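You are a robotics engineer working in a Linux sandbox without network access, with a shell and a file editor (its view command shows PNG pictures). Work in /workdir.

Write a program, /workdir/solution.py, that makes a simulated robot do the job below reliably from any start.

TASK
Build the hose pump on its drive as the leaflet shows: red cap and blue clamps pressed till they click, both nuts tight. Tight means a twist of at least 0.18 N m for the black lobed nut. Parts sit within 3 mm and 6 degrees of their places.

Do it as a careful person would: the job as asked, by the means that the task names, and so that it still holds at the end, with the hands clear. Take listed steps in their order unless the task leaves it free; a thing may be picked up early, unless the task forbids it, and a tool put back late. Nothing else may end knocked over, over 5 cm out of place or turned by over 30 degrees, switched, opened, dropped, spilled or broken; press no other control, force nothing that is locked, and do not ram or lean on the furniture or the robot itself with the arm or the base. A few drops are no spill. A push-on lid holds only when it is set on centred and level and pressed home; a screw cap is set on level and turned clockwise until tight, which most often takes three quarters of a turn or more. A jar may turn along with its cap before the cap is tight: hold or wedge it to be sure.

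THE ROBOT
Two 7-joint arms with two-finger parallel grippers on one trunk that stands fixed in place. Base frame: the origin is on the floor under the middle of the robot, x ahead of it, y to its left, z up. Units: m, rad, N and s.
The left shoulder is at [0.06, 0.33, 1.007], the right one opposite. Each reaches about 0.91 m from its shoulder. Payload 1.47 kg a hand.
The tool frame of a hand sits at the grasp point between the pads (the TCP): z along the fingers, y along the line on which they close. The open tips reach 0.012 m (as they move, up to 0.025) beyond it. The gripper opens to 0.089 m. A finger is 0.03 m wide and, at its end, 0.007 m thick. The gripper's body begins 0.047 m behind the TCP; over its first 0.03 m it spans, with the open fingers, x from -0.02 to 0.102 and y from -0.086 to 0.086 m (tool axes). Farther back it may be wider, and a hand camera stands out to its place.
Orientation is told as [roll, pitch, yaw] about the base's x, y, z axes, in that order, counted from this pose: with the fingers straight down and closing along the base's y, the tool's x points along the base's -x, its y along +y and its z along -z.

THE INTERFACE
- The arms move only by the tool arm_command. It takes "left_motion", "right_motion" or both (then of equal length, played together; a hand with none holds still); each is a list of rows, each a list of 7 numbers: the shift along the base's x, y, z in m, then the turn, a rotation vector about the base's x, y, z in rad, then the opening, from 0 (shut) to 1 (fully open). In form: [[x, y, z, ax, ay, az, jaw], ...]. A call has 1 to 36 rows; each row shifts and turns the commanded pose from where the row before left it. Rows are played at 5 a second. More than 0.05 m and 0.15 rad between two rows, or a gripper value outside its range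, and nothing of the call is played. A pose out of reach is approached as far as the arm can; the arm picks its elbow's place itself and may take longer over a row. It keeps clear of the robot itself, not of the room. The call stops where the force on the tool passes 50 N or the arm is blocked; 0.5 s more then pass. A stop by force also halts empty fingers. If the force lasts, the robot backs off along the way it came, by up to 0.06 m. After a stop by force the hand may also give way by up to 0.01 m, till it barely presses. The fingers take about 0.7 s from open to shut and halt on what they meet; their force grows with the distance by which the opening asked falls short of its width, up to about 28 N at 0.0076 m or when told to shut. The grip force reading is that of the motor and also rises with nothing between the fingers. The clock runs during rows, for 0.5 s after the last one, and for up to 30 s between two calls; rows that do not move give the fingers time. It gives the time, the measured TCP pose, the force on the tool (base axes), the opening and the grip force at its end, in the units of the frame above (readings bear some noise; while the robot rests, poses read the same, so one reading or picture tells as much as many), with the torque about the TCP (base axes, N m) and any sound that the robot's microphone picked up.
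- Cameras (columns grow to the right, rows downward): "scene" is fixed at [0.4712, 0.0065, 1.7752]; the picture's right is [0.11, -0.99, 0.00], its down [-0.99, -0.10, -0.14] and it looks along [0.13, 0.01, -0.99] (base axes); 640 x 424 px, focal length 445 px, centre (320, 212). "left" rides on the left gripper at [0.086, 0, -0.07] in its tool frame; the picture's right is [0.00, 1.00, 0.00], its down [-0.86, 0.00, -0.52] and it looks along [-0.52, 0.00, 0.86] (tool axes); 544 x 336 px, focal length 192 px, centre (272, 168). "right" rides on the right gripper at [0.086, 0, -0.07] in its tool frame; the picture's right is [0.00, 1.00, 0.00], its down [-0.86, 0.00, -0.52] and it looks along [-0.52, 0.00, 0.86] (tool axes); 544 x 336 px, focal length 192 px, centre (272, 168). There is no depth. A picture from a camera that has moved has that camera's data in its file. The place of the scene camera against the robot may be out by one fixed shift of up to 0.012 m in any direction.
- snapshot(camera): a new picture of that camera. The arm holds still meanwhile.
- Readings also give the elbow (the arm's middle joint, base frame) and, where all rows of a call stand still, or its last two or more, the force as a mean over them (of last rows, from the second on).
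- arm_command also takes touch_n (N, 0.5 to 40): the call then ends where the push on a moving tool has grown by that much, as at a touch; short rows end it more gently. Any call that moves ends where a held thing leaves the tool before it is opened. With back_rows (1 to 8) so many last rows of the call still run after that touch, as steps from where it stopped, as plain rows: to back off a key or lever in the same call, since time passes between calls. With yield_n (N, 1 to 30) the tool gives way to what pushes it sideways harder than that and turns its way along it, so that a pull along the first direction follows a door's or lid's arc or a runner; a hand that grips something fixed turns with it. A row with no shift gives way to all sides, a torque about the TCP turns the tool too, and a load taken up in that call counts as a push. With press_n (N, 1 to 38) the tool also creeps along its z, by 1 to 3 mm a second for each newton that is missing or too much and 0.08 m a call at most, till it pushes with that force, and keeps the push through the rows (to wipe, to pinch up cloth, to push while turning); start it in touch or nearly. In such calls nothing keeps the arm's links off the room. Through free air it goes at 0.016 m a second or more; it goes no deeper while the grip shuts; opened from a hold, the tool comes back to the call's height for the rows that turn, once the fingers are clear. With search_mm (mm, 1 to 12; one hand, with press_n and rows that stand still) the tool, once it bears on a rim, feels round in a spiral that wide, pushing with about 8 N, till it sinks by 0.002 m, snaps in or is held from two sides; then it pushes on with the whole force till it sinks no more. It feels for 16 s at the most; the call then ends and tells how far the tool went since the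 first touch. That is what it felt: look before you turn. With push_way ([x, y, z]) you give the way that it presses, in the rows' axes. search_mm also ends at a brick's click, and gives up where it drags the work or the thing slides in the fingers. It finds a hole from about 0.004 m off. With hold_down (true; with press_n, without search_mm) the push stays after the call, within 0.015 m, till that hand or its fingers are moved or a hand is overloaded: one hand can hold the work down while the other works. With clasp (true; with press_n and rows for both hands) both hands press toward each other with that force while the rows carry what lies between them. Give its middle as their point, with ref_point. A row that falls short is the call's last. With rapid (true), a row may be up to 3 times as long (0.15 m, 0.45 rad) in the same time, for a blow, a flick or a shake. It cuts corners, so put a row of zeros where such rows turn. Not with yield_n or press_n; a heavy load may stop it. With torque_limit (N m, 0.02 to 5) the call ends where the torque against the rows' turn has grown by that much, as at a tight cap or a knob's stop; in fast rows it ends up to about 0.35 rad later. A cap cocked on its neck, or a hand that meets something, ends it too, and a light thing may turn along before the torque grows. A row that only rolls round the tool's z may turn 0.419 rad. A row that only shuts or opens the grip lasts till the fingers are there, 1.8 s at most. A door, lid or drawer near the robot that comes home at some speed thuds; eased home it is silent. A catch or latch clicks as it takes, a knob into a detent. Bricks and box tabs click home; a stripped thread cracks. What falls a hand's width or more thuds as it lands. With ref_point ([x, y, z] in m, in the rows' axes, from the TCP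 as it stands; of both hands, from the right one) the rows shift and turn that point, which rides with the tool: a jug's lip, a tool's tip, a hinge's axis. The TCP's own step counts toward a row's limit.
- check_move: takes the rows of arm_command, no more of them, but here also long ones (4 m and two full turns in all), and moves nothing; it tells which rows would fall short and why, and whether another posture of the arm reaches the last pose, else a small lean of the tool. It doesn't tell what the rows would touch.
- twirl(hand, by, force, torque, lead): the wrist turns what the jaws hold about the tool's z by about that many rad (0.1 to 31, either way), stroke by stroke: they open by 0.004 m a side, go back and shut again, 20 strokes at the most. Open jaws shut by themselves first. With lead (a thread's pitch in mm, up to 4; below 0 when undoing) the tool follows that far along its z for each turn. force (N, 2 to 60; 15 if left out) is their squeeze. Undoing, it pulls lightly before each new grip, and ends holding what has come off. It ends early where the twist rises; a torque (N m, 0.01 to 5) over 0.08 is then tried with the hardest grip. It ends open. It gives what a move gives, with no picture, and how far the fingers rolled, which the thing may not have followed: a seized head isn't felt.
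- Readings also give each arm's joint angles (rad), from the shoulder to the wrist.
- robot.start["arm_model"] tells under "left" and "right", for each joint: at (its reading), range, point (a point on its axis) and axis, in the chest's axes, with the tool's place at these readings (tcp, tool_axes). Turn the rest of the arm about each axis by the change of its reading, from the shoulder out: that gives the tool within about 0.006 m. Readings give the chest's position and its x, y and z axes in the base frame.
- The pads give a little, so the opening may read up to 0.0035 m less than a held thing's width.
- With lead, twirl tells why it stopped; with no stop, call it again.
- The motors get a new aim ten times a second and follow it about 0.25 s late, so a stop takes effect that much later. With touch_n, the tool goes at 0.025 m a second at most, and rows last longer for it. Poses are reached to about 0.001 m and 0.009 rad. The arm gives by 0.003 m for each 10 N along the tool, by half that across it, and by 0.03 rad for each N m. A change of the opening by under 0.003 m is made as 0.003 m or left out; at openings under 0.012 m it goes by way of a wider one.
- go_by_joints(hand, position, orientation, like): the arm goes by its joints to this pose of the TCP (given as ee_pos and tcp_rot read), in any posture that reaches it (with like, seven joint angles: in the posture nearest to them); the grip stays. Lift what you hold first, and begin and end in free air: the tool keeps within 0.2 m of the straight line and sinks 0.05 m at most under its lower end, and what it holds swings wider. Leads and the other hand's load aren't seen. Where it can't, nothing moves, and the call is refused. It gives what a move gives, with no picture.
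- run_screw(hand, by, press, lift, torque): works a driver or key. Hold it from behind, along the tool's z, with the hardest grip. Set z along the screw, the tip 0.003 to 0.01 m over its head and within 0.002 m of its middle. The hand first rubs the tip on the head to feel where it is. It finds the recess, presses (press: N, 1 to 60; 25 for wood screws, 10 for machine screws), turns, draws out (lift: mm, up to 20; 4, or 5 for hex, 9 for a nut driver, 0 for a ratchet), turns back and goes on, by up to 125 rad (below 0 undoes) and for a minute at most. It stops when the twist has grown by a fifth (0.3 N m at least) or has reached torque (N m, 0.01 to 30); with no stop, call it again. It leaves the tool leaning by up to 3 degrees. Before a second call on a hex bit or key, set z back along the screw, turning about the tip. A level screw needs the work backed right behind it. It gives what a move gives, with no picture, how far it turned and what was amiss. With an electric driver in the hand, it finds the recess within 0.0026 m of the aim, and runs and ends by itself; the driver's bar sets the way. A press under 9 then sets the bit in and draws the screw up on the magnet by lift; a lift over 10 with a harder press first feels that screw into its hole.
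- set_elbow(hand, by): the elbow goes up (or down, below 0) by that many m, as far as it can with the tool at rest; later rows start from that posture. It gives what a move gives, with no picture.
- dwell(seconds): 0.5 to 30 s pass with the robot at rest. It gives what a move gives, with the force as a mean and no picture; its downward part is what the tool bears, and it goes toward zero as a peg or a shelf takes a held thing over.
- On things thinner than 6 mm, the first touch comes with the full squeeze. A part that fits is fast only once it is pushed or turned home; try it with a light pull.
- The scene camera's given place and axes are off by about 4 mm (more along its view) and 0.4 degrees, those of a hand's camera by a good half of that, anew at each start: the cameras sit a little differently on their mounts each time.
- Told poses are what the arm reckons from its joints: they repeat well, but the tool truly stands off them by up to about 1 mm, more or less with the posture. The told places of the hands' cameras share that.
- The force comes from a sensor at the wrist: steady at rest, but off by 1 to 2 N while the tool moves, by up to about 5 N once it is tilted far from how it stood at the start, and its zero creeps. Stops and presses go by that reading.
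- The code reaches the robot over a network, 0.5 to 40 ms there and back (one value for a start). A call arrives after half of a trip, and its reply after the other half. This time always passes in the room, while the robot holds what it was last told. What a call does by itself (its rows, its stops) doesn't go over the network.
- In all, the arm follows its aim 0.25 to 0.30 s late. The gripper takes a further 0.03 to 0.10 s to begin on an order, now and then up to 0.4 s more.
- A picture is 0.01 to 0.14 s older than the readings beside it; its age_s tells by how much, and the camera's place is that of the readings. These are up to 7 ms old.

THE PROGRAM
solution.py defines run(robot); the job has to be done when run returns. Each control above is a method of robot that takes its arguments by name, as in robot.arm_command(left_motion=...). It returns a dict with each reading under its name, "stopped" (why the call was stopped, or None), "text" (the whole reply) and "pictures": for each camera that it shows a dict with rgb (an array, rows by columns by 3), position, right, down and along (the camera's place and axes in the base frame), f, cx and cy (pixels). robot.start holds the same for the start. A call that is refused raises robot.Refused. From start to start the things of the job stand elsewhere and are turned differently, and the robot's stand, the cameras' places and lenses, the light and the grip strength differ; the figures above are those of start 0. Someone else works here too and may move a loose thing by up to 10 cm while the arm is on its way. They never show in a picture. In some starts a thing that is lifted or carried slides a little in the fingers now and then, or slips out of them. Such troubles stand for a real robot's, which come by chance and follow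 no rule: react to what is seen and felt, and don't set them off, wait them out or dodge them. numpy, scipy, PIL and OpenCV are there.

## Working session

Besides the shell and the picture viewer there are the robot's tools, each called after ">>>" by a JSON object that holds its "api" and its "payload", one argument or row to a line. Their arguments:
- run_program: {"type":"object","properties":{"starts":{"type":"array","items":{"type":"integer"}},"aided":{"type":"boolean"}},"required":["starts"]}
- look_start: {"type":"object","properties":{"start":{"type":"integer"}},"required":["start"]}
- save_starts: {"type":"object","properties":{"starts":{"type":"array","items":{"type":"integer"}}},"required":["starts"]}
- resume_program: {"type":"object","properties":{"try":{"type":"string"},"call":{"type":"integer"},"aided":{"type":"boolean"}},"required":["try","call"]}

Start 0 reads:
time: 0.0
left_ee_pos: [0.4225, 0.1886, 1.0132]
left_tcp_rot: [0.0, 0.0, 0.0]
left_contact_force: [0.0, 0.0, 0.0]
left_ft_torque: [0.0, 0.0, 0.0]
left_width: 0.0889
left_gripper_force: 0.0
left_joint angles: [0.672, -0.309, -0.265, 2.21, -0.086, 1.23, -2.695]
left_elbow: [0.0371, 0.3659, 1.3018]
right_ee_pos: [0.3656, -0.1403, 1.1093]
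right_tcp_rot: [0.0, 0.0, -0.002]
right_contact_force: [0.0, 0.0, 0.0]
right_ft_torque: [0.0, 0.0, 0.0]
right_width: 0.0889
right_gripper_force: 0.0
right_joint angles: [1.002, -0.419, -0.342, 2.014, -0.136, 1.525, -2.445]
right_elbow: [0.0351, -0.402, 1.295]
chest position: [0.0001, -0.0, 1.0071]
chest axes: [[1.0, -0.0002, 0.0], [0.0002, 1.0, 0.0], [0.0, 0.0, 1.0]]
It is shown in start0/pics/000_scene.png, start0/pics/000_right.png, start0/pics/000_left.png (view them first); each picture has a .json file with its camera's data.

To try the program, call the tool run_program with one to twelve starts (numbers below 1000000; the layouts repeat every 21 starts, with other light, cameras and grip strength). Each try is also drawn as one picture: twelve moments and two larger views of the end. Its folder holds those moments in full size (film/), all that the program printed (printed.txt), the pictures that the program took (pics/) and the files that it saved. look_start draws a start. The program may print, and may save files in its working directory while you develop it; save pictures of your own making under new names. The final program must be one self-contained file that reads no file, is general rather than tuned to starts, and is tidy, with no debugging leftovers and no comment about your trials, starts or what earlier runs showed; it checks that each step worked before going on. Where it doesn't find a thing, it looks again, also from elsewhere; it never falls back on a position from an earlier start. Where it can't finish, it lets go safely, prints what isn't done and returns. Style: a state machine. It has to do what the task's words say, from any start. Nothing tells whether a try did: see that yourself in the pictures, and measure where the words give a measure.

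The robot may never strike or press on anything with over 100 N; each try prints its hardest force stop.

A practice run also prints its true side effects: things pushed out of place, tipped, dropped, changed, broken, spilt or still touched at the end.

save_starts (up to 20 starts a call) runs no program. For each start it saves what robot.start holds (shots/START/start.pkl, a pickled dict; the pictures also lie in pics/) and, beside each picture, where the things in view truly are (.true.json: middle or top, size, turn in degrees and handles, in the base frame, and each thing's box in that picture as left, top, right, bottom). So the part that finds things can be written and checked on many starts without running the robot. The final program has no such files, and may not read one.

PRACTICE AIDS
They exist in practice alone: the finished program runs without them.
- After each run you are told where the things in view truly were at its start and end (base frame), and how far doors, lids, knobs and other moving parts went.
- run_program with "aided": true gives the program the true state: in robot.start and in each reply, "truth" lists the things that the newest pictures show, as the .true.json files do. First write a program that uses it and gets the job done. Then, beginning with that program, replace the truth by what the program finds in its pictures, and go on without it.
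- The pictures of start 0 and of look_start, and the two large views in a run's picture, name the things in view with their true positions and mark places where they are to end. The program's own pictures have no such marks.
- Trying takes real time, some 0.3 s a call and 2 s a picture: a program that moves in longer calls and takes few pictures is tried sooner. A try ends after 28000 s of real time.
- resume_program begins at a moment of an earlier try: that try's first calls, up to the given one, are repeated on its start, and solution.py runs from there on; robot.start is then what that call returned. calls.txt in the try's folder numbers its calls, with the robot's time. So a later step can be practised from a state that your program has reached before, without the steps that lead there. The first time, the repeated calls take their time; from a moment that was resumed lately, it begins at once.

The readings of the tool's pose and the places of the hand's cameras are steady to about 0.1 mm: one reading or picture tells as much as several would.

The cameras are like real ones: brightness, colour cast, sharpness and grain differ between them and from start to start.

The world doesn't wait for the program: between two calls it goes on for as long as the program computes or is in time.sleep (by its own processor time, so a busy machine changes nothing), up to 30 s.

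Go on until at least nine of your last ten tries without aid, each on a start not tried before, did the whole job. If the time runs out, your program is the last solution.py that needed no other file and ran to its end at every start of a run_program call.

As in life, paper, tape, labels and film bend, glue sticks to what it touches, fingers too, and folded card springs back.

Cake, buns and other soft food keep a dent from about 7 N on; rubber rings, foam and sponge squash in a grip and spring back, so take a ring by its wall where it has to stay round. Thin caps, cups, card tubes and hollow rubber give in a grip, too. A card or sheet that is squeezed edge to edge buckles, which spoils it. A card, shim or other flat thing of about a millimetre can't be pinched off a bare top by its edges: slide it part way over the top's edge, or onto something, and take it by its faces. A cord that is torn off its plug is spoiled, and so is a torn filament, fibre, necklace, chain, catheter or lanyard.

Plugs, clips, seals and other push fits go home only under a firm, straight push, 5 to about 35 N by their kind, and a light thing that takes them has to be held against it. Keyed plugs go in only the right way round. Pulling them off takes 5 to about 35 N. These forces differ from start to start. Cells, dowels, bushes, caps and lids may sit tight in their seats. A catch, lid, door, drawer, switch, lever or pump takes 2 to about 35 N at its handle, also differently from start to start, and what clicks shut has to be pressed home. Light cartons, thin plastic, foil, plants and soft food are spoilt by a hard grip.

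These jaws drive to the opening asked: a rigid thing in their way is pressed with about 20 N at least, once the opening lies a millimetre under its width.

```bash
cd /workdir; ls -laR . | head -50; cat start0/pics/*.json; nproc; free -g; python3 -V
```

```text
.:
total 16
drwxr-xr-x  4 agent agent 4096 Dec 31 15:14 .
drwxr-xr-x 22 root  root  4096 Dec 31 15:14 ..
drwxr-xr-x  2 agent agent 4096 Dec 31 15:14 pics
drwxr-xr-x  3 agent agent 4096 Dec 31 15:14 start0

./pics:
total 8
drwxr-xr-x 2 agent agent 4096 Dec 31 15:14 .
drwxr-xr-x 4 agent agent 4096 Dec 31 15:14 ..

./start0:
total 12
drwxr-xr-x 3 agent agent 4096 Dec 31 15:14 .
drwxr-xr-x 4 agent agent 4096 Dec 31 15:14 ..
drwxr-xr-x 2 agent agent 4096 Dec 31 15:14 pics

./start0/pics:
total 1000
drwxr-xr-x 2 agent agent   4096 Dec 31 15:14 .
drwxr-xr-x 3 agent agent   4096 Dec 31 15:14 ..
-rw-r--r-- 1 agent agent    195 Jan  1  1970 000_left.json
-rw-r--r-- 1 agent agent 291811 Jan  1  1970 000_left.png
-rw-r--r-- 1 agent agent    194 Jan  1  1970 000_right.json
-rw-r--r-- 1 agent agent 276652 Jan  1  1970 000_right.png
-rw-r--r-- 1 agent agent    198 Jan  1  1970 000_scene.json
-rw-r--r-- 1 agent agent 427711 Jan  1  1970 000_scene.png
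{"position": [0.3361, 0.1877, 1.0833], "right": [0.0013, 1.0, -0.0014], "down": [0.8566, -0.0004, 0.516], "along": [0.516, -0.0019, -0.8566], "f": 192.5, "cx": 272.0, "cy": 168.0, "age_s": 0.031}{"position": [0.2814, -0.14, 1.1794], "right": [0.0021, 1.0, -0.0009], "down": [0.8566, -0.0013, 0.516], "along": [0.516, -0.0018, -0.8566], "f": 192.5, "cx": 272.0, "cy": 168.0, "age_s": 0.035}{"position": [0.4712, 0.0065, 1.7752], "right": [0.1055, -0.9944, 0.0], "down": [-0.9853, -0.1046, -0.1353], "along": [0.1346, 0.0143, -0.9908], "f": 445.2, "cx": 320.0, "cy": 212.0, "age_s": 0.025}2
               total        used        free      shared  buff/cache   available
Mem:               3           0           3           0           0           3
Swap:              0           0           0
Python 3.13.15
```

View /workdir/start0/pics/000_scene.png

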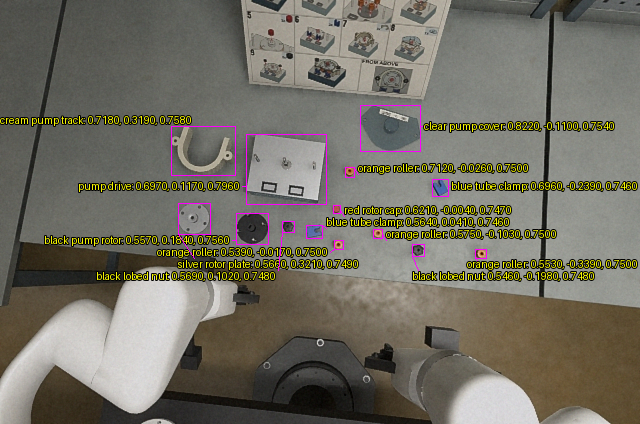

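View /workdir/start0/pics/000_right.png

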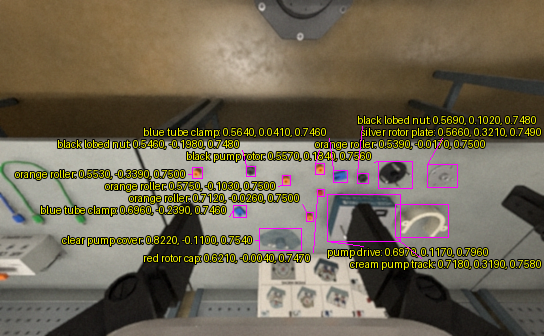

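View /workdir/start0/pics/000_left.png

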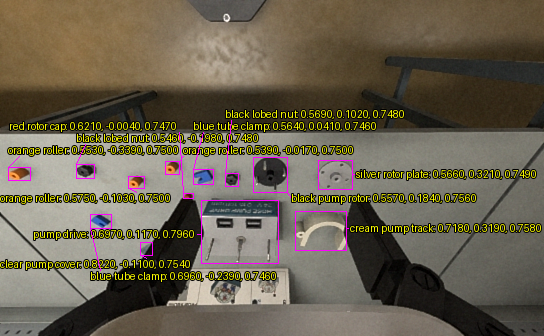

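>>> {"api": "save_starts", "payload": {
  "starts": [0,1,2,3,4,5,6,7,8,9,10,11,12,13,14,15,16,17,18,19]
}}

```text
shots/0: start.pkl, pics/000_scene.true.json, pics/000_right.true.json, pics/000_left.true.json
shots/1: start.pkl, pics/000_scene.true.json, pics/000_right.true.json, pics/000_left.true.json
shots/2: start.pkl, pics/000_scene.true.json, pics/000_right.true.json, pics/000_left.true.json
shots/3: start.pkl, pics/000_scene.true.json, pics/000_right.true.json, pics/000_left.true.json
shots/4: start.pkl, pics/000_scene.true.json, pics/000_right.true.json, pics/000_left.true.json
shots/5: start.pkl, pics/000_scene.true.json, pics/000_right.true.json, pics/000_left.true.json
shots/6: start.pkl, pics/000_scene.true.json, pics/000_right.true.json, pics/000_left.true.json
shots/7: start.pkl, pics/000_scene.true.json, pics/000_right.true.json, pics/000_left.true.json
shots/8: start.pkl, pics/000_scene.true.json, pics/000_right.true.json, pics/000_left.true.json
shots/9: start.pkl, pics/000_scene.true.json, pics/000_right.true.json, pics/000_left.true.json
shots/10: start.pkl, pics/000_scene.true.json, pics/000_right.true.json, pics/000_left.true.json
shots/11: start.pkl, pics/000_scene.true.json, pics/000_right.true.json, pics/000_left.true.json
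shots/12: start.pkl, pics/000_scene.true.json, pics/000_right.true.json, pics/000_left.true.json
shots/13: start.pkl, pics/000_scene.true.json, pics/000_right.true.json, pics/000_left.true.json
shots/14: start.pkl, pics/000_scene.true.json, pics/000_right.true.json, pics/000_left.true.json
shots/15: start.pkl, pics/000_scene.true.json, pics/000_right.true.json, pics/000_left.true.json
shots/16: start.pkl, pics/000_scene.true.json, pics/000_right.true.json, pics/000_left.true.json
shots/17: start.pkl, pics/000_scene.true.json, pics/000_right.true.json, pics/000_left.true.json
shots/18: start.pkl, pics/000_scene.true.json, pics/000_right.true.json, pics/000_left.true.json
shots/19: start.pkl, pics/000_scene.true.json, pics/000_right.true.json, pics/000_left.true.json
```

>>> {"api": "look_start", "payload": {
  "start": 1
}}

```text
time: 0.0
left_ee_pos: [0.3654, 0.1406, 1.1071]
left_tcp_rot: [0.0, 0.0, 0.0]
left_contact_force: [0.0, 0.0, 0.0]
left_ft_torque: [0.0, 0.0, 0.0]
left_width: 0.0888
left_gripper_force: 0.0
left_joint angles: [1.058, -0.429, -0.382, 2.021, -0.157, 1.524, -2.428]
left_elbow: [0.039, 0.4071, 1.2939]
right_ee_pos: [0.4516, -0.232, 1.0817]
right_tcp_rot: [0.0, 0.0, -0.002]
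right_contact_force: [0.0, 0.0, 0.0]
right_ft_torque: [0.0, 0.0, 0.0]
right_width: 0.0888
right_gripper_force: 0.0
right_joint angles: [1.719, -0.728, -1.021, 1.932, -0.604, 1.632, -2.347]
right_elbow: [0.13, -0.4959, 1.2439]
chest position: [0.0001, -0.0001, 1.0071]
chest axes: [[1.0, -0.0002, 0.0], [0.0002, 1.0, 0.0], [0.0, 0.0, 1.0]]
pictures: runs/002_start1/pics/000_scene.png, runs/002_start1/pics/000_right.png, runs/002_start1/pics/000_left.png
```

```bash
cd /workdir; ls shots/0 shots/0/pics; cat shots/0/pics/000_scene.true.json | python3 -m json.tool --compact | head -c 6000; echo; python3 -c "
import pickle
d=pickle.load(open('shots/0/start.pkl','rb'))
for k,v in d.items():
    if k=='pictures':
        for c,p in v.items(): print(c,{a:(b.shape if a=='rgb' else b) for a,b in p.items()})
    else: print(k,v)
"; pip list 2>/dev/null
```

```text
shots/0:
pics
start.pkl

shots/0/pics:
000_left.json
000_left.png
000_left.true.json
000_right.json
000_right.png
000_right.true.json
000_scene.json
000_scene.png
000_scene.true.json
{"time_s":0.0,"things":[{"name":"pump drive","centre":[0.697,0.117,0.796],"size":[0.16,0.132,0.113],"yaw":-92.0,"tilt":0,"foot_top_z":[0.74,0.853],"box":[246,134,326,204]},{"name":"cream pump track","centre":[0.718,0.319,0.758],"size":[0.148,0.095,0.036],"yaw":80.0,"tilt":0,"foot_top_z":[0.74,0.776],"box":[171,126,235,175]},{"name":"black pump rotor","centre":[0.557,0.184,0.756],"size":[0.072,0.072,0.033],"yaw":-24.0,"tilt":0,"foot_top_z":[0.74,0.773],"box":[236,213,268,244]},{"name":"orange roller","centre":[0.712,-0.026,0.75],"size":[0.02,0.019,0.02],"yaw":-21.0,"tilt":0,"foot_top_z":[0.74,0.76],"box":[345,167,354,177]},{"name":"orange roller","centre":[0.575,-0.103,0.75],"size":[0.02,0.019,0.02],"yaw":171.0,"tilt":0,"foot_top_z":[0.74,0.76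],"box":[373,229,382,238]},{"name":"orange roller","centre":[0.553,-0.339,0.75],"size":[0.02,0.019,0.02],"yaw":89.0,"tilt":0,"foot_top_z":[0.74,0.76],"box":[475,249,486,258]},{"name":"orange roller","centre":[0.539,-0.017,0.75],"size":[0.02,0.019,0.02],"yaw":14.0,"tilt":0,"foot_top_z":[0.74,0.76],"box":[334,240,343,249]},{"name":"silver rotor plate","centre":[0.566,0.321,0.749],"size":[0.072,0.072,0.017],"yaw":-64.0,"tilt":0,"foot_top_z":[0.74,0.757],"box":[178,203,210,234]},{"name":"clear pump cover","centre":[0.822,-0.11,0.754],"size":[0.148,0.095,0.029],"yaw":78.0,"tilt":0,"foot_top_z":[0.74,0.769],"box":[360,105,420,151]},{"name":"blue tube clamp","centre":[0.696,-0.239,0.746],"size":[0.024,0.012,0.033],"yaw":123.0,"tilt":90,"foot_top_z":[0.74,0.752],"box":[432,179,448,196]},{"name":"black lobed nut","centre":[0.546,-0.198,0.748],"size":[0.026,0.026,0.017],"yaw":-66.0,"tilt":0,"foot_top_z":[0.74,0.757],"box":[412,244,424,256]},{"name":"blue tube clamp","centre":[0.564,0.041,0.746],"size":[0.024,0.012,0.033],"yaw":18.0,"tilt":90,"foot_top_z":[0.74,0.752],"box":[306,225,322,238]},{"name":"black lobed nut","centre":[0.569,0.102,0.748],"size":[0.026,0.026,0.017],"yaw":102.0,"tilt":0,"foot_top_z":[0.74,0.757],"box":[282,221,294,232]},{"name":"red rotor cap","centre":[0.621,-0.004,0.747],"size":[0.017,0.017,0.014],"yaw":-52.0,"tilt":0,"foot_top_z":[0.74,0.754],"box":[333,205,340,213]}]}

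stopped None
text time: 0.0
left_ee_pos: [0.4225, 0.1886, 1.0132]
left_tcp_rot: [0.0, 0.0, 0.0]
left_contact_force: [0.0, 0.0, 0.0]
left_ft_torque: [0.0, 0.0, 0.0]
left_width: 0.0889
left_gripper_force: 0.0
left_joint angles: [0.672, -0.309, -0.265, 2.21, -0.086, 1.23, -2.695]
left_elbow: [0.0371, 0.3659, 1.3018]
right_ee_pos: [0.3656, -0.1403, 1.1093]
right_tcp_rot: [0.0, 0.0, -0.002]
right_contact_force: [0.0, 0.0, 0.0]
right_ft_torque: [0.0, 0.0, 0.0]
right_width: 0.0889
right_gripper_force: 0.0
right_joint angles: [1.002, -0.419, -0.342, 2.014, -0.136, 1.525, -2.445]
right_elbow: [0.0351, -0.402, 1.295]
chest position: [0.0001, -0.0, 1.0071]
chest axes: [[1.0, -0.0002, 0.0], [0.0002, 1.0, 0.0], [0.0, 0.0, 1.0]]
time 0.0
left_ee_pos [0.4225, 0.1886, 1.0132]
left_tcp_rot [0.0, 0.0, 0.0]
left_contact_force [0.0, 0.0, 0.0]
left_ft_torque [0.0, 0.0, 0.0]
left_width 0.0889
left_gripper_force 0.0
left_joint angles [0.672, -0.309, -0.265, 2.21, -0.086, 1.23, -2.695]
left_elbow [0.0371, 0.3659, 1.3018]
right_ee_pos [0.3656, -0.1403, 1.1093]
right_tcp_rot [0.0, 0.0, -0.002]
right_contact_force [0.0, 0.0, 0.0]
right_ft_torque [0.0, 0.0, 0.0]
right_width 0.0889
right_gripper_force 0.0
right_joint angles [1.002, -0.419, -0.342, 2.014, -0.136, 1.525, -2.445]
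right_elbow [0.0351, -0.402, 1.295]
chest position [0.0001, -0.0, 1.0071]
chest axes [[1.0, -0.0002, 0.0], [0.0002, 1.0, 0.0], [0.0, 0.0, 1.0]]
scene {'position': array([0.4712, 0.0065, 1.7752]), 'right': array([ 0.1055, -0.9944,  0.    ]), 'down': array([-0.9853, -0.1046, -0.1353]), 'along': array([ 0.1346,  0.0143, -0.9908]), 'f': 445.2, 'cx': 320.0, 'cy': 212.0, 'age_s': 0.025, 'rgb': (424, 640, 3)}
right {'position': array([ 0.2814, -0.14  ,  1.1794]), 'right': array([ 2.1e-03,  1.0e+00, -9.0e-04]), 'down': array([ 0.8566, -0.0013,  0.516 ]), 'along': array([ 0.516 , -0.0018, -0.8566]), 'f': 192.5, 'cx': 272.0, 'cy': 168.0, 'age_s': 0.035, 'rgb': (336, 544, 3)}
left {'position': array([0.3361, 0.1877, 1.0833]), 'right': array([ 0.0013,  1.    , -0.0014]), 'down': array([ 8.566e-01, -4.000e-04,  5.160e-01]), 'along': array([ 0.516 , -0.0019, -0.8566]), 'f': 192.5, 'cx': 272.0, 'cy': 168.0, 'age_s': 0.031, 'rgb': (336, 544, 3)}
arm_model {'left': {'at': [0.6723, -0.3084, -0.26599, 2.21011, -0.08465, 1.23081, -2.69531], 'range': [[-3.05433, 3.05433], [-2.02458, 2.05949], [-3.05433, 3.05433], [-0.05236, 3.15905], [-3.05433, 3.05433], [-1.65806, 3.10669], [-3.05433, 3.05433]], 'point': [[0.06, 0.33, 0.0], [0.06, 0.33, 0.0], [-0.0096, 0.3854, 0.2792], [0.0368, 0.3661, 0.2945], [0.354, 0.2214, 0.2531], [0.354, 0.2214, 0.2531], [0.4226, 0.1886, 0.1561]], 'axis': [[0.0, 0.0, -1.0], [0.6228, 0.7824, 0.0], [0.2375, -0.1891, -0.9528], [0.405, 0.9108, -0.0798], [-0.8503, 0.4073, 0.3335], [0.432, 0.9019, 0.0], [0.0, 0.0, 1.0]], 'slides': [False, False, False, False, False, False, False], 'tcp': [0.4226, 0.1886, 0.0063], 'tool_axes': [[-1.0, 0.0004, 0.0], [0.0004, 1.0, 0.0], [0.0, 0.0, -1.0]]}, 'right': {'at': [1.00182, -0.41905, -0.34156, 2.01341, -0.13666, 1.52577, -2.4459], 'range':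 [[-3.05433, 3.05433], [-2.02458, 2.05949], [-3.05433, 3.05433], [-0.05236, 3.15905], [-3.05433, 3.05433], [-1.65806, 3.10669], [-3.05433, 3.05433]], 'point': [[0.06, -0.33, 0.0], [0.06, -0.33, 0.0], [-0.0042, -0.4304, 0.2677], [0.0349, -0.4018, 0.2878], [0.3073, -0.1889, 0.3491], [0.3073, -0.1889, 0.3491], [0.3658, -0.1403, 0.2521]], 'axis': [[0.0, 0.0, 1.0], [-0.8424, 0.5388, 0.0], [-0.2192, -0.3428, 0.9135], [-0.629, 0.7654, 0.1363], [0.7679, 0.639, -0.0449], [-0.6396, 0.7687, 0.0002], [-0.0001, 0.0002, -1.0]], 'slides': [False, False, False, False, False, False, False], 'tcp': [0.3657, -0.1402, 0.1023], 'tool_axes': [[-1.0, 0.0017, 0.0001], [0.0017, 1.0, 0.0002], [-0.0001, 0.0002, -1.0]]}}
```

View /workdir/runs/002_start1/pics/000_scene.png

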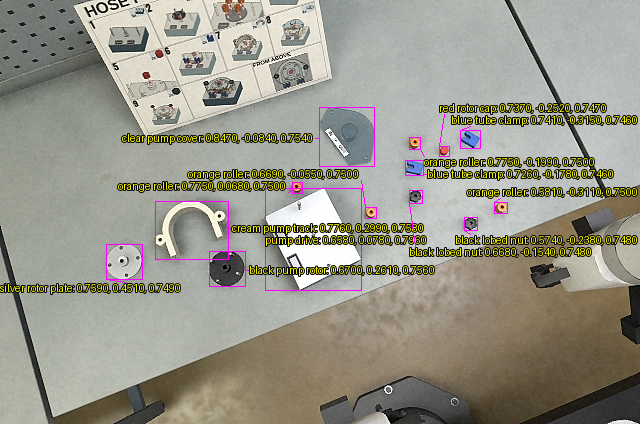

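```bash
cd /workdir; mkdir -p tmp; cat > tmp/sheet.py <<'E'
import pickle, numpy as np, cv2, sys
from PIL import Image
ims=[]
for s in range(20):
    d=pickle.load(open(f'shots/{s}/start.pkl','rb'))
    im=d['pictures']['scene']['rgb'].copy()
    cv2.putText(im,str(s),(5,30),0,1,(255,0,0),2)
    ims.append(im)
for k in range(0,20,6):
    g=ims[k:k+6]
    while len(g)<6: g.append(np.zeros_like(ims[0]))
    Image.fromarray(np.vstack([np.hstack(g[i:i+2]) for i in range(0,6,2)])).save(f'tmp/sheet{k//6}.png')
E
python3 tmp/sheet.py; python3 - <<'E'
import json
for s in range(20):
    t=json.load(open(f'/workdir/shots/{s}/pics/000_scene.true.json'))['things']
    print(s,len(t))
    print('   ',' | '.join(f"{x['name'].split()[-1]} {x['centre'][0]:.2f},{x['centre'][1]:.2f},{x['foot_top_z'][0]:.3f} y{x['yaw']:.0f}"+(f" t{x['tilt']}" if x['tilt'] else '') for x in t))
E
```

```text
0 14
    drive 0.70,0.12,0.740 y-92 | track 0.72,0.32,0.740 y80 | rotor 0.56,0.18,0.740 y-24 | roller 0.71,-0.03,0.740 y-21 | roller 0.57,-0.10,0.740 y171 | roller 0.55,-0.34,0.740 y89 | roller 0.54,-0.02,0.740 y14 | plate 0.57,0.32,0.740 y-64 | cover 0.82,-0.11,0.740 y78 | clamp 0.70,-0.24,0.740 y123 t90 | nut 0.55,-0.20,0.740 y-66 | clamp 0.56,0.04,0.740 y18 t90 | nut 0.57,0.10,0.740 y102 | cap 0.62,-0.00,0.740 y-52
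1 14
    drive 0.66,0.08,0.740 y-175 | track 0.78,0.30,0.740 y-89 | rotor 0.67,0.26,0.740 y-1 | roller 0.67,-0.06,0.740 y-55 | roller 0.58,-0.31,0.740 y-151 | roller 0.78,-0.20,0.740 y-82 | roller 0.78,0.07,0.740 y-148 | plate 0.76,0.45,0.740 y-142 | cover 0.85,-0.08,0.740 y-166 | clamp 0.74,-0.32,0.740 y127 t90 | nut 0.57,-0.24,0.740 y-21 | clamp 0.73,-0.18,0.740 y146 t90 | nut 0.67,-0.15,0.740 y169 | cap 0.74,-0.25,0.740 y132
2 14
    drive 0.70,0.12,0.740 y91 | track 0.69,0.36,0.740 y-179 | rotor 0.57,0.49,0.740 y13 | roller 0.56,-0.06,0.740 y61 | roller 0.53,0.16,0.740 y150 | roller 0.54,0.09,0.740 y-93 | roller 0.62,-0.03,0.740 y-164 | plate 0.53,0.38,0.740 y119 | cover 0.87,-0.13,0.740 y-50 | clamp 0.46,0.07,0.740 y22 t90 | nut 0.60,-0.20,0.740 y59 | clamp 0.50,-0.13,0.740 y-45 t90 | nut 0.48,-0.23,0.740 y135 | cap 0.58,0.07,0.740 y49
3 14
    drive 0.59,0.23,0.740 y-174 | track 0.71,0.52,0.740 y-82 | rotor 0.81,0.12,0.740 y-40 | roller 0.53,-0.25,0.740 y105 | roller 0.73,0.31,0.740 y-29 | roller 0.72,0.01,0.740 y-35 | roller 0.77,0.28,0.740 y146 | plate 0.55,0.48,0.740 y-43 | cover 0.78,-0.17,0.740 y-99 | clamp 0.64,-0.11,0.740 y-108 t90 | nut 0.54,-0.00,0.740 y-136 | clamp 0.61,0.04,0.740 y-18 t90 | nut 0.61,-0.19,0.740 y-174 | cap 0.72,0.10,0.740 y35
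4 14
    drive 0.71,0.15,0.740 y-84 | track 0.68,0.36,0.740 y93 | rotor 0.54,0.08,0.740 y16 | roller 0.84,0.27,0.740 y175 | roller 0.67,-0.33,0.740 y3 | roller 0.53,0.20,0.740 y-15 | roller 0.58,0.00,0.740 y-85 | plate 0.56,0.46,0.740 y-179 | cover 0.77,-0.08,0.740 y120 | clamp 0.55,-0.14,0.740 y-85 t90 | nut 0.89,-0.09,0.740 y156 | clamp 0.58,-0.22,0.740 y-170 t90 | nut 0.61,-0.10,0.740 y22 | cap 0.71,0.03,0.740 y-180
5 14
    drive 0.67,0.06,0.740 y-93 | track 0.76,0.40,0.740 y53 | rotor 0.57,0.21,0.740 y88 | roller 0.64,0.23,0.740 y92 | roller 0.80,-0.30,0.740 y-47 | roller 0.61,-0.10,0.740 y157 | roller 0.65,-0.18,0.740 y-61 | plate 0.51,0.10,0.740 y-150 | cover 0.81,-0.14,0.740 y-149 | clamp 0.51,-0.22,0.740 y45 t90 | nut 0.70,-0.34,0.740 y26 | clamp 0.57,-0.33,0.740 y25 t90 | nut 0.57,-0.00,0.740 y138 | cap 0.68,-0.09,0.740 y153
6 14
    drive 0.77,0.23,0.740 y-89 | track 0.87,0.47,0.740 y-20 | rotor 0.69,0.39,0.740 y-25 | roller 0.59,0.10,0.740 y-98 | roller 0.57,-0.03,0.740 y55 | roller 0.57,0.21,0.740 y-4 | roller 0.72,0.06,0.740 y34 | plate 0.58,0.41,0.740 y-172 | cover 0.67,-0.10,0.740 y-69 | clamp 0.57,0.26,0.740 y180 t90 | nut 0.57,-0.15,0.740 y104 | clamp 0.78,0.00,0.740 y103 t90 | nut 0.64,0.19,0.740 y137 | cap 0.71,0.12,0.740 y-79
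7 14
    drive 0.72,0.16,0.740 y-10 | track 0.78,0.40,0.740 y47 | rotor 0.55,0.12,0.740 y31 | roller 0.64,-0.30,0.740 y174 | roller 0.81,-0.02,0.740 y-171 | roller 0.60,0.01,0.740 y-140 | roller 0.62,-0.05,0.740 y158 | plate 0.62,0.34,0.740 y-180 | cover 0.71,-0.18,0.740 y-33 | clamp 0.57,-0.26,0.740 y-15 t90 | nut 0.60,-0.38,0.740 y34 | clamp 0.73,-0.02,0.740 y-25 t90 | nut 0.82,-0.36,0.740 y-14 | cap 0.54,0.02,0.740 y107
8 14
    drive 0.69,0.23,0.740 y-173 | track 0.69,0.51,0.740 y-13 | rotor 0.48,0.43,0.740 y110 | roller 0.50,-0.08,0.740 y-107 | roller 0.58,-0.16,0.740 y-1 | roller 0.56,0.23,0.740 y22 | roller 0.57,0.37,0.740 y111 | plate 0.55,0.55,0.740 y87 | cover 0.66,-0.02,0.740 y-138 | clamp 0.48,0.03,0.740 y163 t90 | nut 0.53,-0.02,0.740 y-177 | clamp 0.79,0.08,0.740 y-12 t90 | nut 0.57,0.12,0.740 y19 | cap 0.54,0.28,0.740 y-34
9 14
    drive 0.67,0.10,0.740 y179 | track 0.77,0.33,0.740 y-68 | rotor 0.59,0.26,0.740 y-153 | roller 0.54,0.06,0.740 y-117 | roller 0.64,-0.08,0.740 y-74 | roller 0.56,-0.17,0.740 y41 | roller 0.83,0.20,0.740 y-131 | plate 0.65,0.47,0.740 y68 | cover 0.74,-0.30,0.740 y-115 | clamp 0.56,-0.22,0.740 y73 t90 | nut 0.55,-0.10,0.740 y167 | clamp 0.66,0.00,0.740 y88 t90 | nut 0.64,-0.15,0.740 y-113 | cap 0.74,-0.07,0.740 y-146
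10 14
    drive 0.68,0.18,0.740 y12 | track 0.70,0.38,0.740 y102 | rotor 0.57,0.39,0.740 y-156 | roller 0.51,-0.01,0.740 y-92 | roller 0.46,0.33,0.740 y170 | roller 0.44,0.27,0.740 y-17 | roller 0.64,-0.22,0.740 y-35 | plate 0.60,0.62,0.740 y-47 | cover 0.69,-0.04,0.740 y110 | clamp 0.54,0.23,0.740 y140 t90 | nut 0.48,-0.08,0.740 y16 | clamp 0.46,0.09,0.740 y91 t90 | nut 0.52,0.14,0.740 y-121 | cap 0.55,-0.07,0.740 y-83
11 14
    drive 0.72,0.20,0.740 y-174 | track 0.78,0.45,0.740 y67 | rotor 0.56,0.52,0.740 y-159 | roller 0.45,0.28,0.740 y-126 | roller 0.55,-0.15,0.740 y154 | roller 0.51,0.21,0.740 y-23 | roller 0.63,0.07,0.740 y19 | plate 0.52,0.34,0.740 y-74 | cover 0.64,-0.02,0.740 y-173 | clamp 0.55,0.11,0.740 y63 t90 | nut 0.66,-0.12,0.740 y64 | clamp 0.54,-0.21,0.740 y-20 t90 | nut 0.62,-0.24,0.740 y16 | cap 0.71,-0.18,0.740 y-13
12 14
    drive 0.73,0.13,0.740 y152 | track 0.65,0.46,0.740 y-72 | rotor 0.50,0.39,0.740 y-39 | roller 0.61,0.26,0.740 y-179 | roller 0.55,0.27,0.740 y-21 | roller 0.68,0.28,0.740 y98 | roller 0.50,0.28,0.740 y66 | plate 0.50,0.51,0.740 y86 | cover 0.80,-0.12,0.740 y-47 | clamp 0.54,0.15,0.740 y-50 t90 | nut 0.47,0.13,0.740 y103 | clamp 0.59,0.10,0.740 y1 t90 | nut 0.60,-0.27,0.740 y137 | cap 0.47,-0.04,0.740 y154
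13 14
    drive 0.83,0.06,0.740 y-9 | track 0.77,0.33,0.740 y-27 | rotor 0.60,0.29,0.740 y53 | roller 0.74,0.17,0.740 y-93 | roller 0.67,0.12,0.740 y110 | roller 0.65,-0.21,0.740 y-162 | roller 0.73,-0.34,0.740 y114 | plate 0.66,0.48,0.740 y93 | cover 0.84,-0.15,0.740 y-142 | clamp 0.67,-0.03,0.740 y-66 t90 | nut 0.67,-0.33,0.740 y151 | clamp 0.60,0.15,0.740 y-171 t90 | nut 0.73,-0.27,0.740 y175 | cap 0.65,-0.08,0.740 y129
14 14
    drive 0.68,0.30,0.740 y113 | track 0.89,0.38,0.740 y106 | rotor 0.75,0.46,0.740 y-176 | roller 0.64,-0.08,0.740 y-11 | roller 0.67,0.10,0.740 y-163 | roller 0.55,0.30,0.740 y-124 | roller 0.73,-0.11,0.740 y49 | plate 0.65,0.48,0.740 y92 | cover 0.83,-0.02,0.740 y174 | clamp 0.67,0.05,0.740 y-25 t90 | nut 0.67,-0.01,0.740 y142 | clamp 0.62,-0.13,0.740 y69 t90 | nut 0.56,0.18,0.740 y-2 | cap 0.60,0.17,0.740 y-84
15 14
    drive 0.70,0.22,0.740 y-90 | track 0.79,0.45,0.740 y4 | rotor 0.56,0.33,0.740 y-1 | roller 0.81,0.23,0.740 y175 | roller 0.63,-0.19,0.740 y-156 | roller 0.53,-0.10,0.740 y2 | roller 0.56,0.22,0.740 y-23 | plate 0.64,0.51,0.740 y75 | cover 0.78,-0.01,0.740 y151 | clamp 0.56,0.06,0.740 y152 t90 | nut 0.53,-0.04,0.740 y-176 | clamp 0.58,-0.07,0.740 y142 t90 | nut 0.70,0.10,0.740 y43 | cap 0.53,0.18,0.740 y-87
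16 14
    drive 0.71,0.03,0.740 y-5 | track 0.70,0.22,0.740 y157 | rotor 0.48,0.27,0.740 y-120 | roller 0.58,0.19,0.740 y120 | roller 0.57,0.13,0.740 y-10 | roller 0.54,0.01,0.740 y52 | roller 0.59,-0.35,0.740 y89 | plate 0.53,0.42,0.740 y-135 | cover 0.79,-0.13,0.740 y161 | clamp 0.64,-0.24,0.740 y-88 t90 | nut 0.48,0.07,0.740 y51 | clamp 0.67,-0.35,0.740 y62 t90 | nut 0.73,-0.25,0.740 y-68 | cap 0.49,-0.30,0.740 y-27
17 14
    drive 0.69,0.19,0.740 y165 | track 0.78,0.42,0.740 y-127 | rotor 0.49,0.24,0.740 y-151 | roller 0.64,0.01,0.740 y143 | roller 0.56,0.15,0.740 y95 | roller 0.45,-0.09,0.740 y66 | roller 0.49,-0.22,0.740 y12 | plate 0.59,0.46,0.740 y120 | cover 0.78,-0.18,0.740 y94 | clamp 0.66,-0.09,0.740 y84 t90 | nut 0.46,0.07,0.740 y178 | clamp 0.61,0.07,0.740 y-34 t90 | nut 0.58,-0.18,0.740 y-111 | cap 0.81,0.07,0.740 y78
18 14
    drive 0.66,0.10,0.740 y176 | track 0.74,0.38,0.740 y145 | rotor 0.57,0.23,0.740 y-122 | roller 0.70,-0.23,0.740 y158 | roller 0.62,-0.04,0.740 y113 | roller 0.58,-0.12,0.740 y-138 | roller 0.58,-0.20,0.740 y135 | plate 0.57,0.39,0.740 y39 | cover 0.80,-0.08,0.740 y-75 | clamp 0.53,0.02,0.740 y107 t90 | nut 0.53,-0.09,0.740 y-151 | clamp 0.64,-0.16,0.740 y104 t90 | nut 0.67,-0.34,0.740 y-29 | cap 0.82,0.08,0.740 y-19
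19 14
    drive 0.72,0.19,0.740 y9 | track 0.75,0.37,0.740 y-133 | rotor 0.50,0.16,0.740 y-139 | roller 0.57,0.27,0.740 y18 | roller 0.66,-0.23,0.740 y-80 | roller 0.49,-0.06,0.740 y27 | roller 0.46,0.06,0.740 y71 | plate 0.60,0.43,0.740 y86 | cover 0.71,-0.07,0.740 y-97 | clamp 0.52,0.03,0.740 y123 t90 | nut 0.58,-0.19,0.740 y156 | clamp 0.56,-0.03,0.740 y115 t90 | nut 0.66,0.07,0.740 y-133 | cap 0.80,0.00,0.740 y118
```

View /workdir/tmp/sheet0.png

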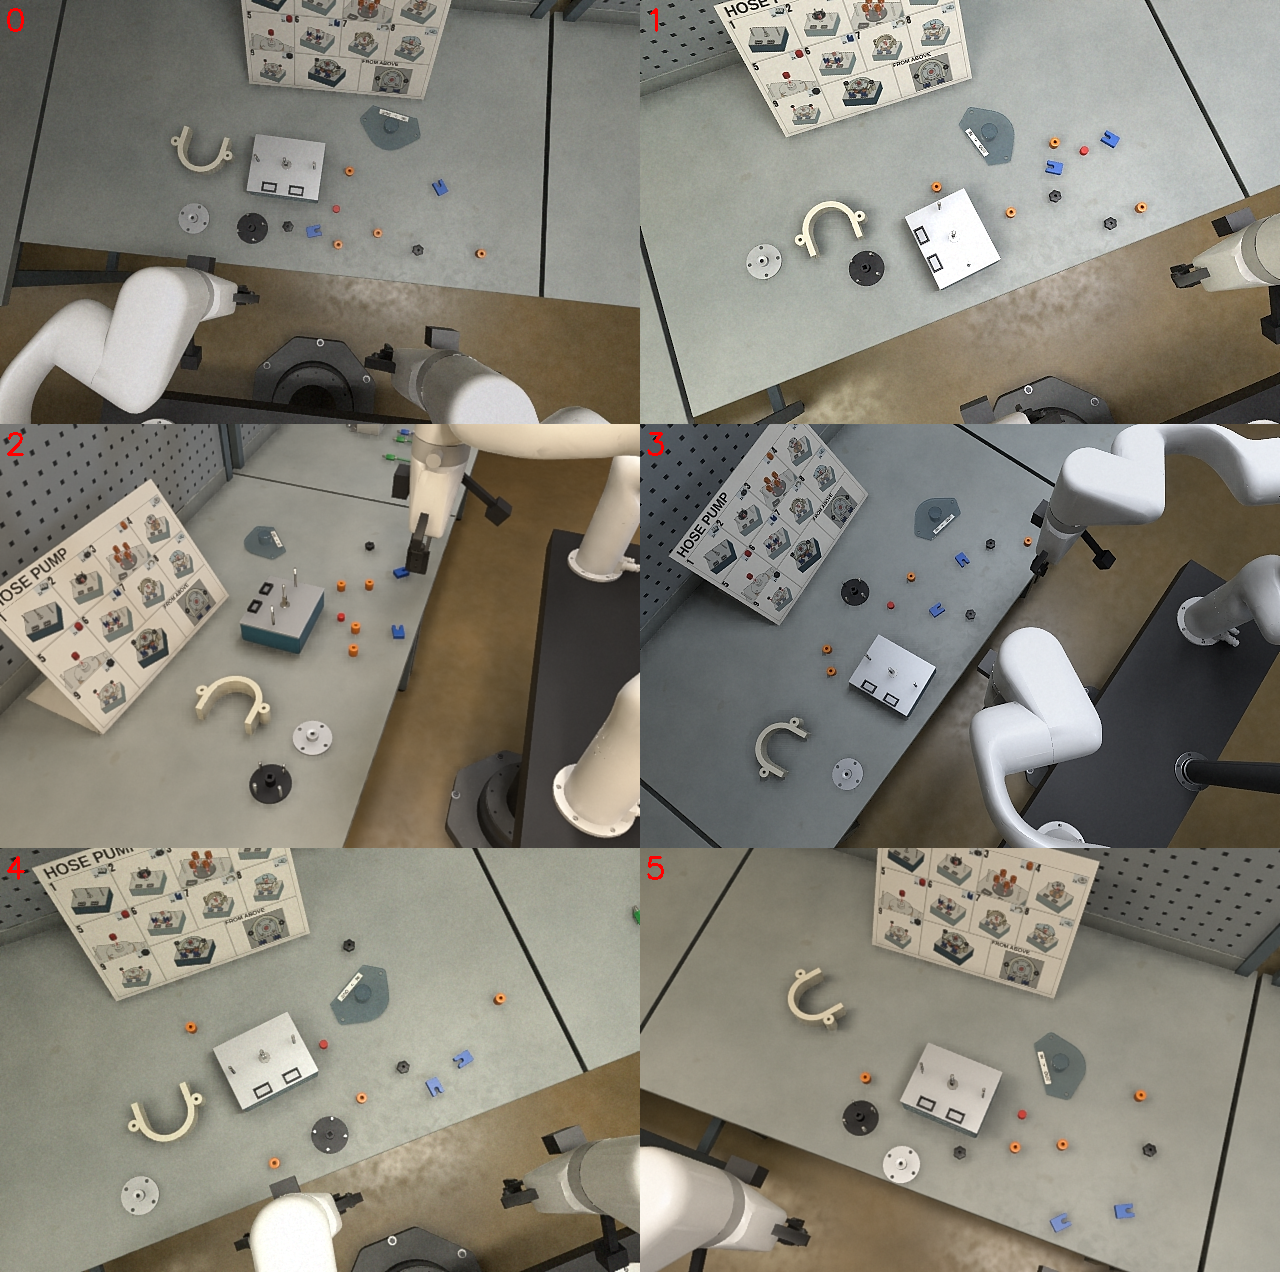

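View /workdir/tmp/sheet1.png

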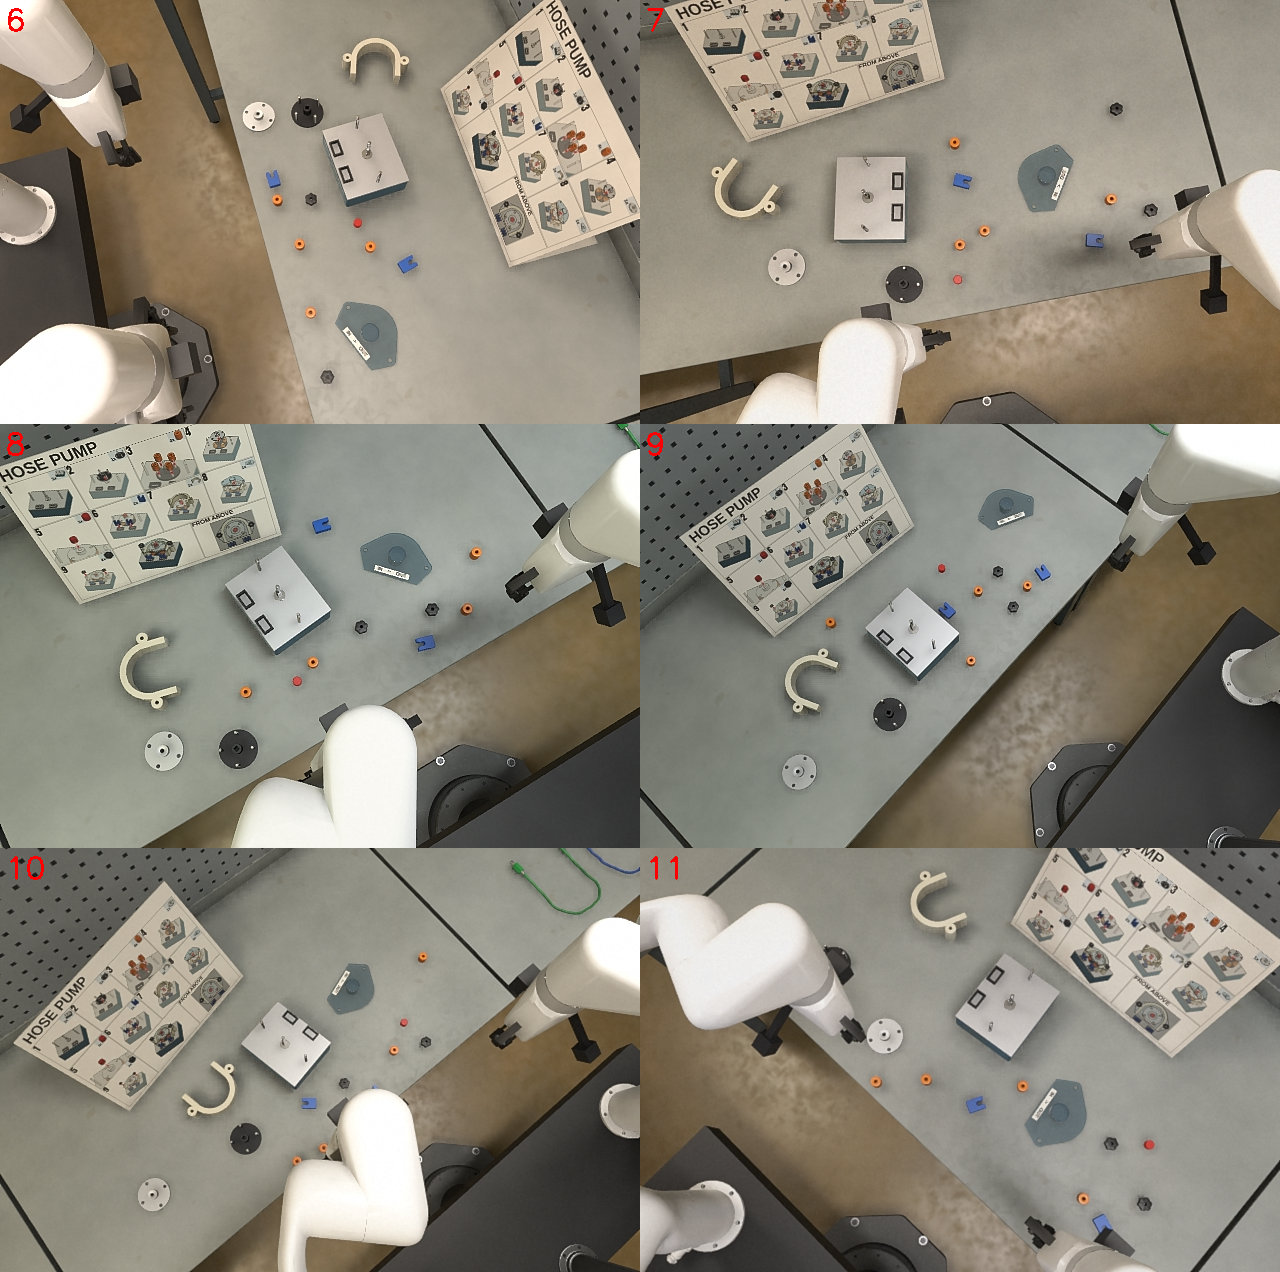

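View /workdir/tmp/sheet2.png

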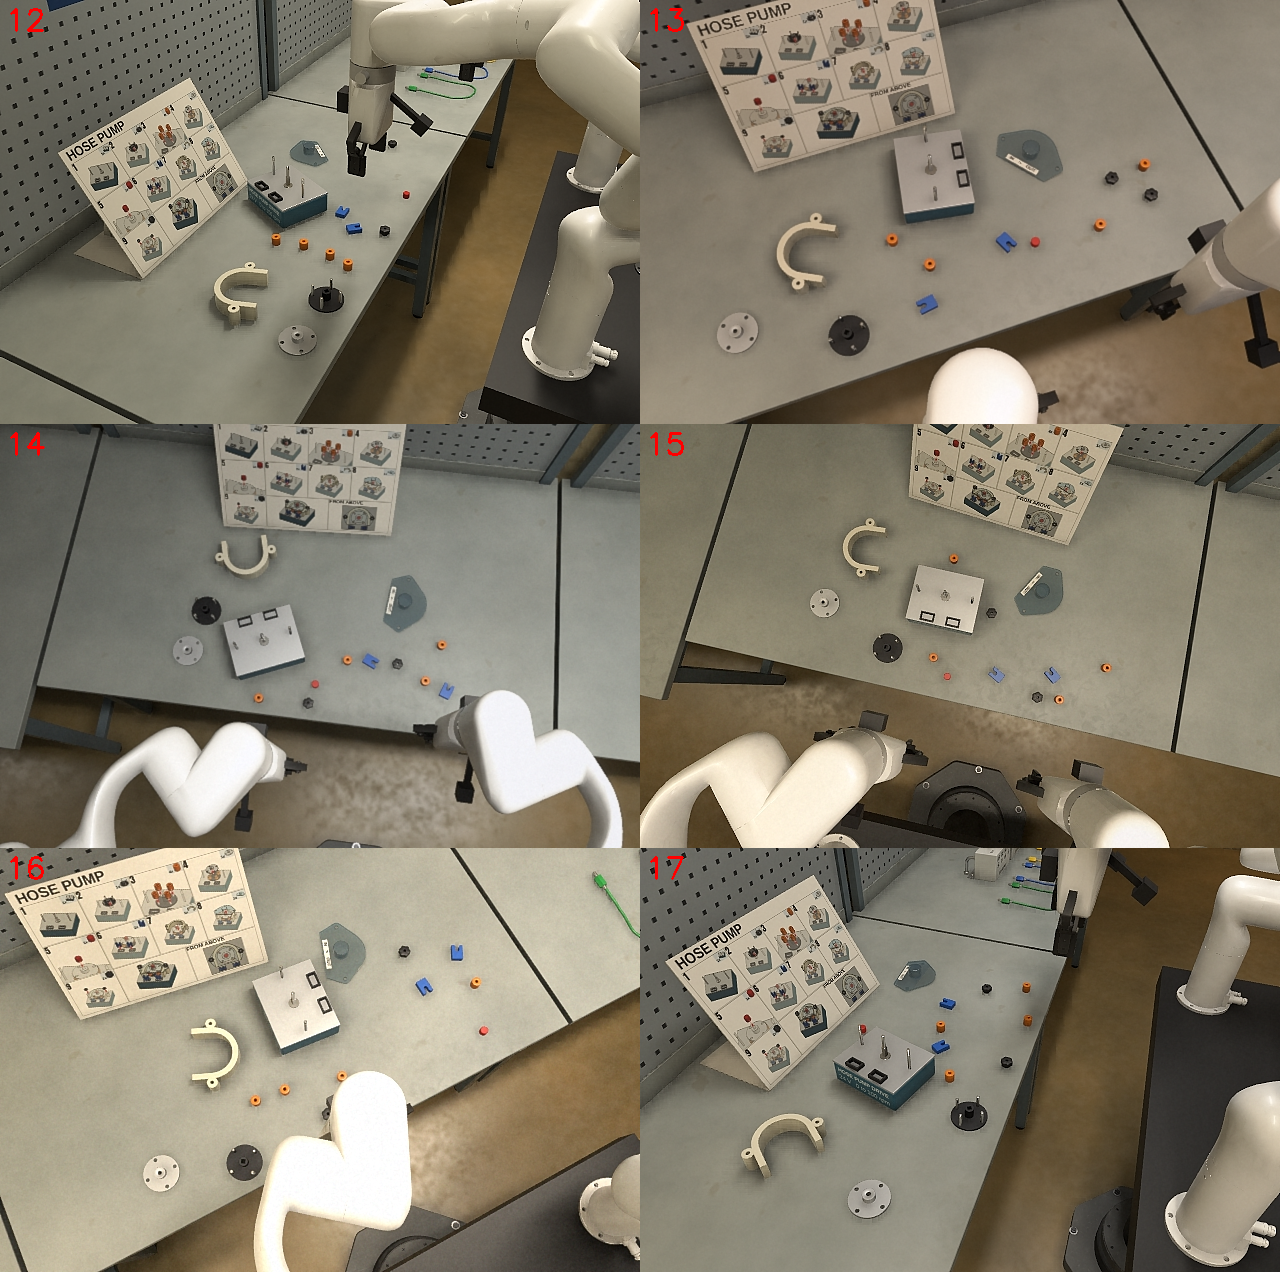

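```bash
cd /workdir; cat > tmp/base.py <<'E'
import math, pickle, time
import numpy as np, cv2
from scipy.spatial.transform import Rotation as Rot
R0=np.diag([-1.,1.,-1.])
def rot_of(rpy): return Rot.from_euler('xyz',rpy).as_matrix()@R0
def down(yaw,pitch=0.,roll=0.): return rot_of([roll,pitch,yaw])
def ray(p,u,v):
    d=np.asarray(p['along'])+np.asarray(p['right'])*(u-p['cx'])/p['f']+np.asarray(p['down'])*(v-p['cy'])/p['f']
    return d/np.linalg.norm(d)
def onz(p,u,v,z):
    d=ray(p,u,v); return p['position']+d*(z-p['position'][2])/d[2]
def proj(p,X):
    d=np.asarray(X,float)-p['position']; a=d@p['along']
    return np.stack([p['cx']+p['f']*(d@p['right'])/a,p['cy']+p['f']*(d@p['down'])/a],-1)
class Arm:
    def __init__(s,robot,name):
        s.r=robot; s.n=name; s.last=robot.start; s.jaw=min(1,robot.start[name+'_width']/0.089)
        s.sync()
    def sync(s):
        s.p=np.array(s.last[s.n+'_ee_pos'],float); s.R=rot_of(s.last[s.n+'_tcp_rot'])
    def meas(s): return np.array(s.last[s.n+'_ee_pos'],float),rot_of(s.last[s.n+'_tcp_rot'])
    def rows(s,p,R,jaw,step=0.045,astep=0.14):
        dp=np.asarray(p)-s.p; rv=Rot.from_matrix(R@s.R.T).as_rotvec()
        n=max(1,math.ceil(np.linalg.norm(dp)/step),math.ceil(np.linalg.norm(rv)/astep))
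        return [[*map(float,dp/n),*map(float,rv/n),float(jaw)]]*n
    def send(s,rows,**kw):
        s.last=s.r.arm_command(**{s.n+'_motion':rows},**kw); s.jaw=rows[-1][6]; return s.last
    def go(s,p=None,R=None,jaw=None,step=0.045,astep=0.14,**kw):
        p=s.p if p is None else np.asarray(p,float); R=s.R if R is None else R; jaw=s.jaw if jaw is None else jaw
        rows=s.rows(p,R,jaw,step,astep)
        for i in range(0,len(rows),36):
            r=s.send(rows[i:i+36],**kw)
            if r['stopped']: break
        s.p=p.copy(); s.R=R.copy()
        if r['stopped']: print('STOP',r['stopped']); s.sync()
        return r
    def snap(s,cam=None):
        cam=cam or s.n
        r=s.r.snapshot(camera=cam); return r['pictures'][cam]
E
python3 - <<'E'
import sys; sys.path.insert(0,'/workdir/tmp')
from base import *
d=pickle.load(open('/workdir/shots/0/start.pkl','rb'))
p=d['pictures']['scene']
print(onz(p,249,83,.74),onz(p,423,98,.74))
E
cat > tmp/e1.py <<'E'
def run(robot):
    L=Arm(robot,'left')
    saved=[]
    t=time.time()
    r=L.go([0.6,0.1,1.05])
    print(r['text'], r.keys(), list(r.get('pictures',{}).keys()))
    print(time.time()-t)
    for (x,y,z,pit) in [(0.80,0.10,1.00,-0.3),(0.88,0.19,1.0,-0.35),(0.88,0.01,1.0,-0.35),(0.84,0.01,0.92,-0.35),(0.84,0.19,0.92,-0.35)]:
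        r=L.go([x,y,z],down(0,pit))
        print(r['text'])
        t=time.time()
        saved.append(L.snap())
        print(time.time()-t)
    pickle.dump(saved,open('e1.pkl','wb'))
    import os; print(os.getcwd(), os.listdir('.'))
E
cat tmp/base.py tmp/e1.py > solution.py
```

```text
[0.90990323 0.22754644 0.74      ] [ 0.91651167 -0.19809949  0.74      ]
```

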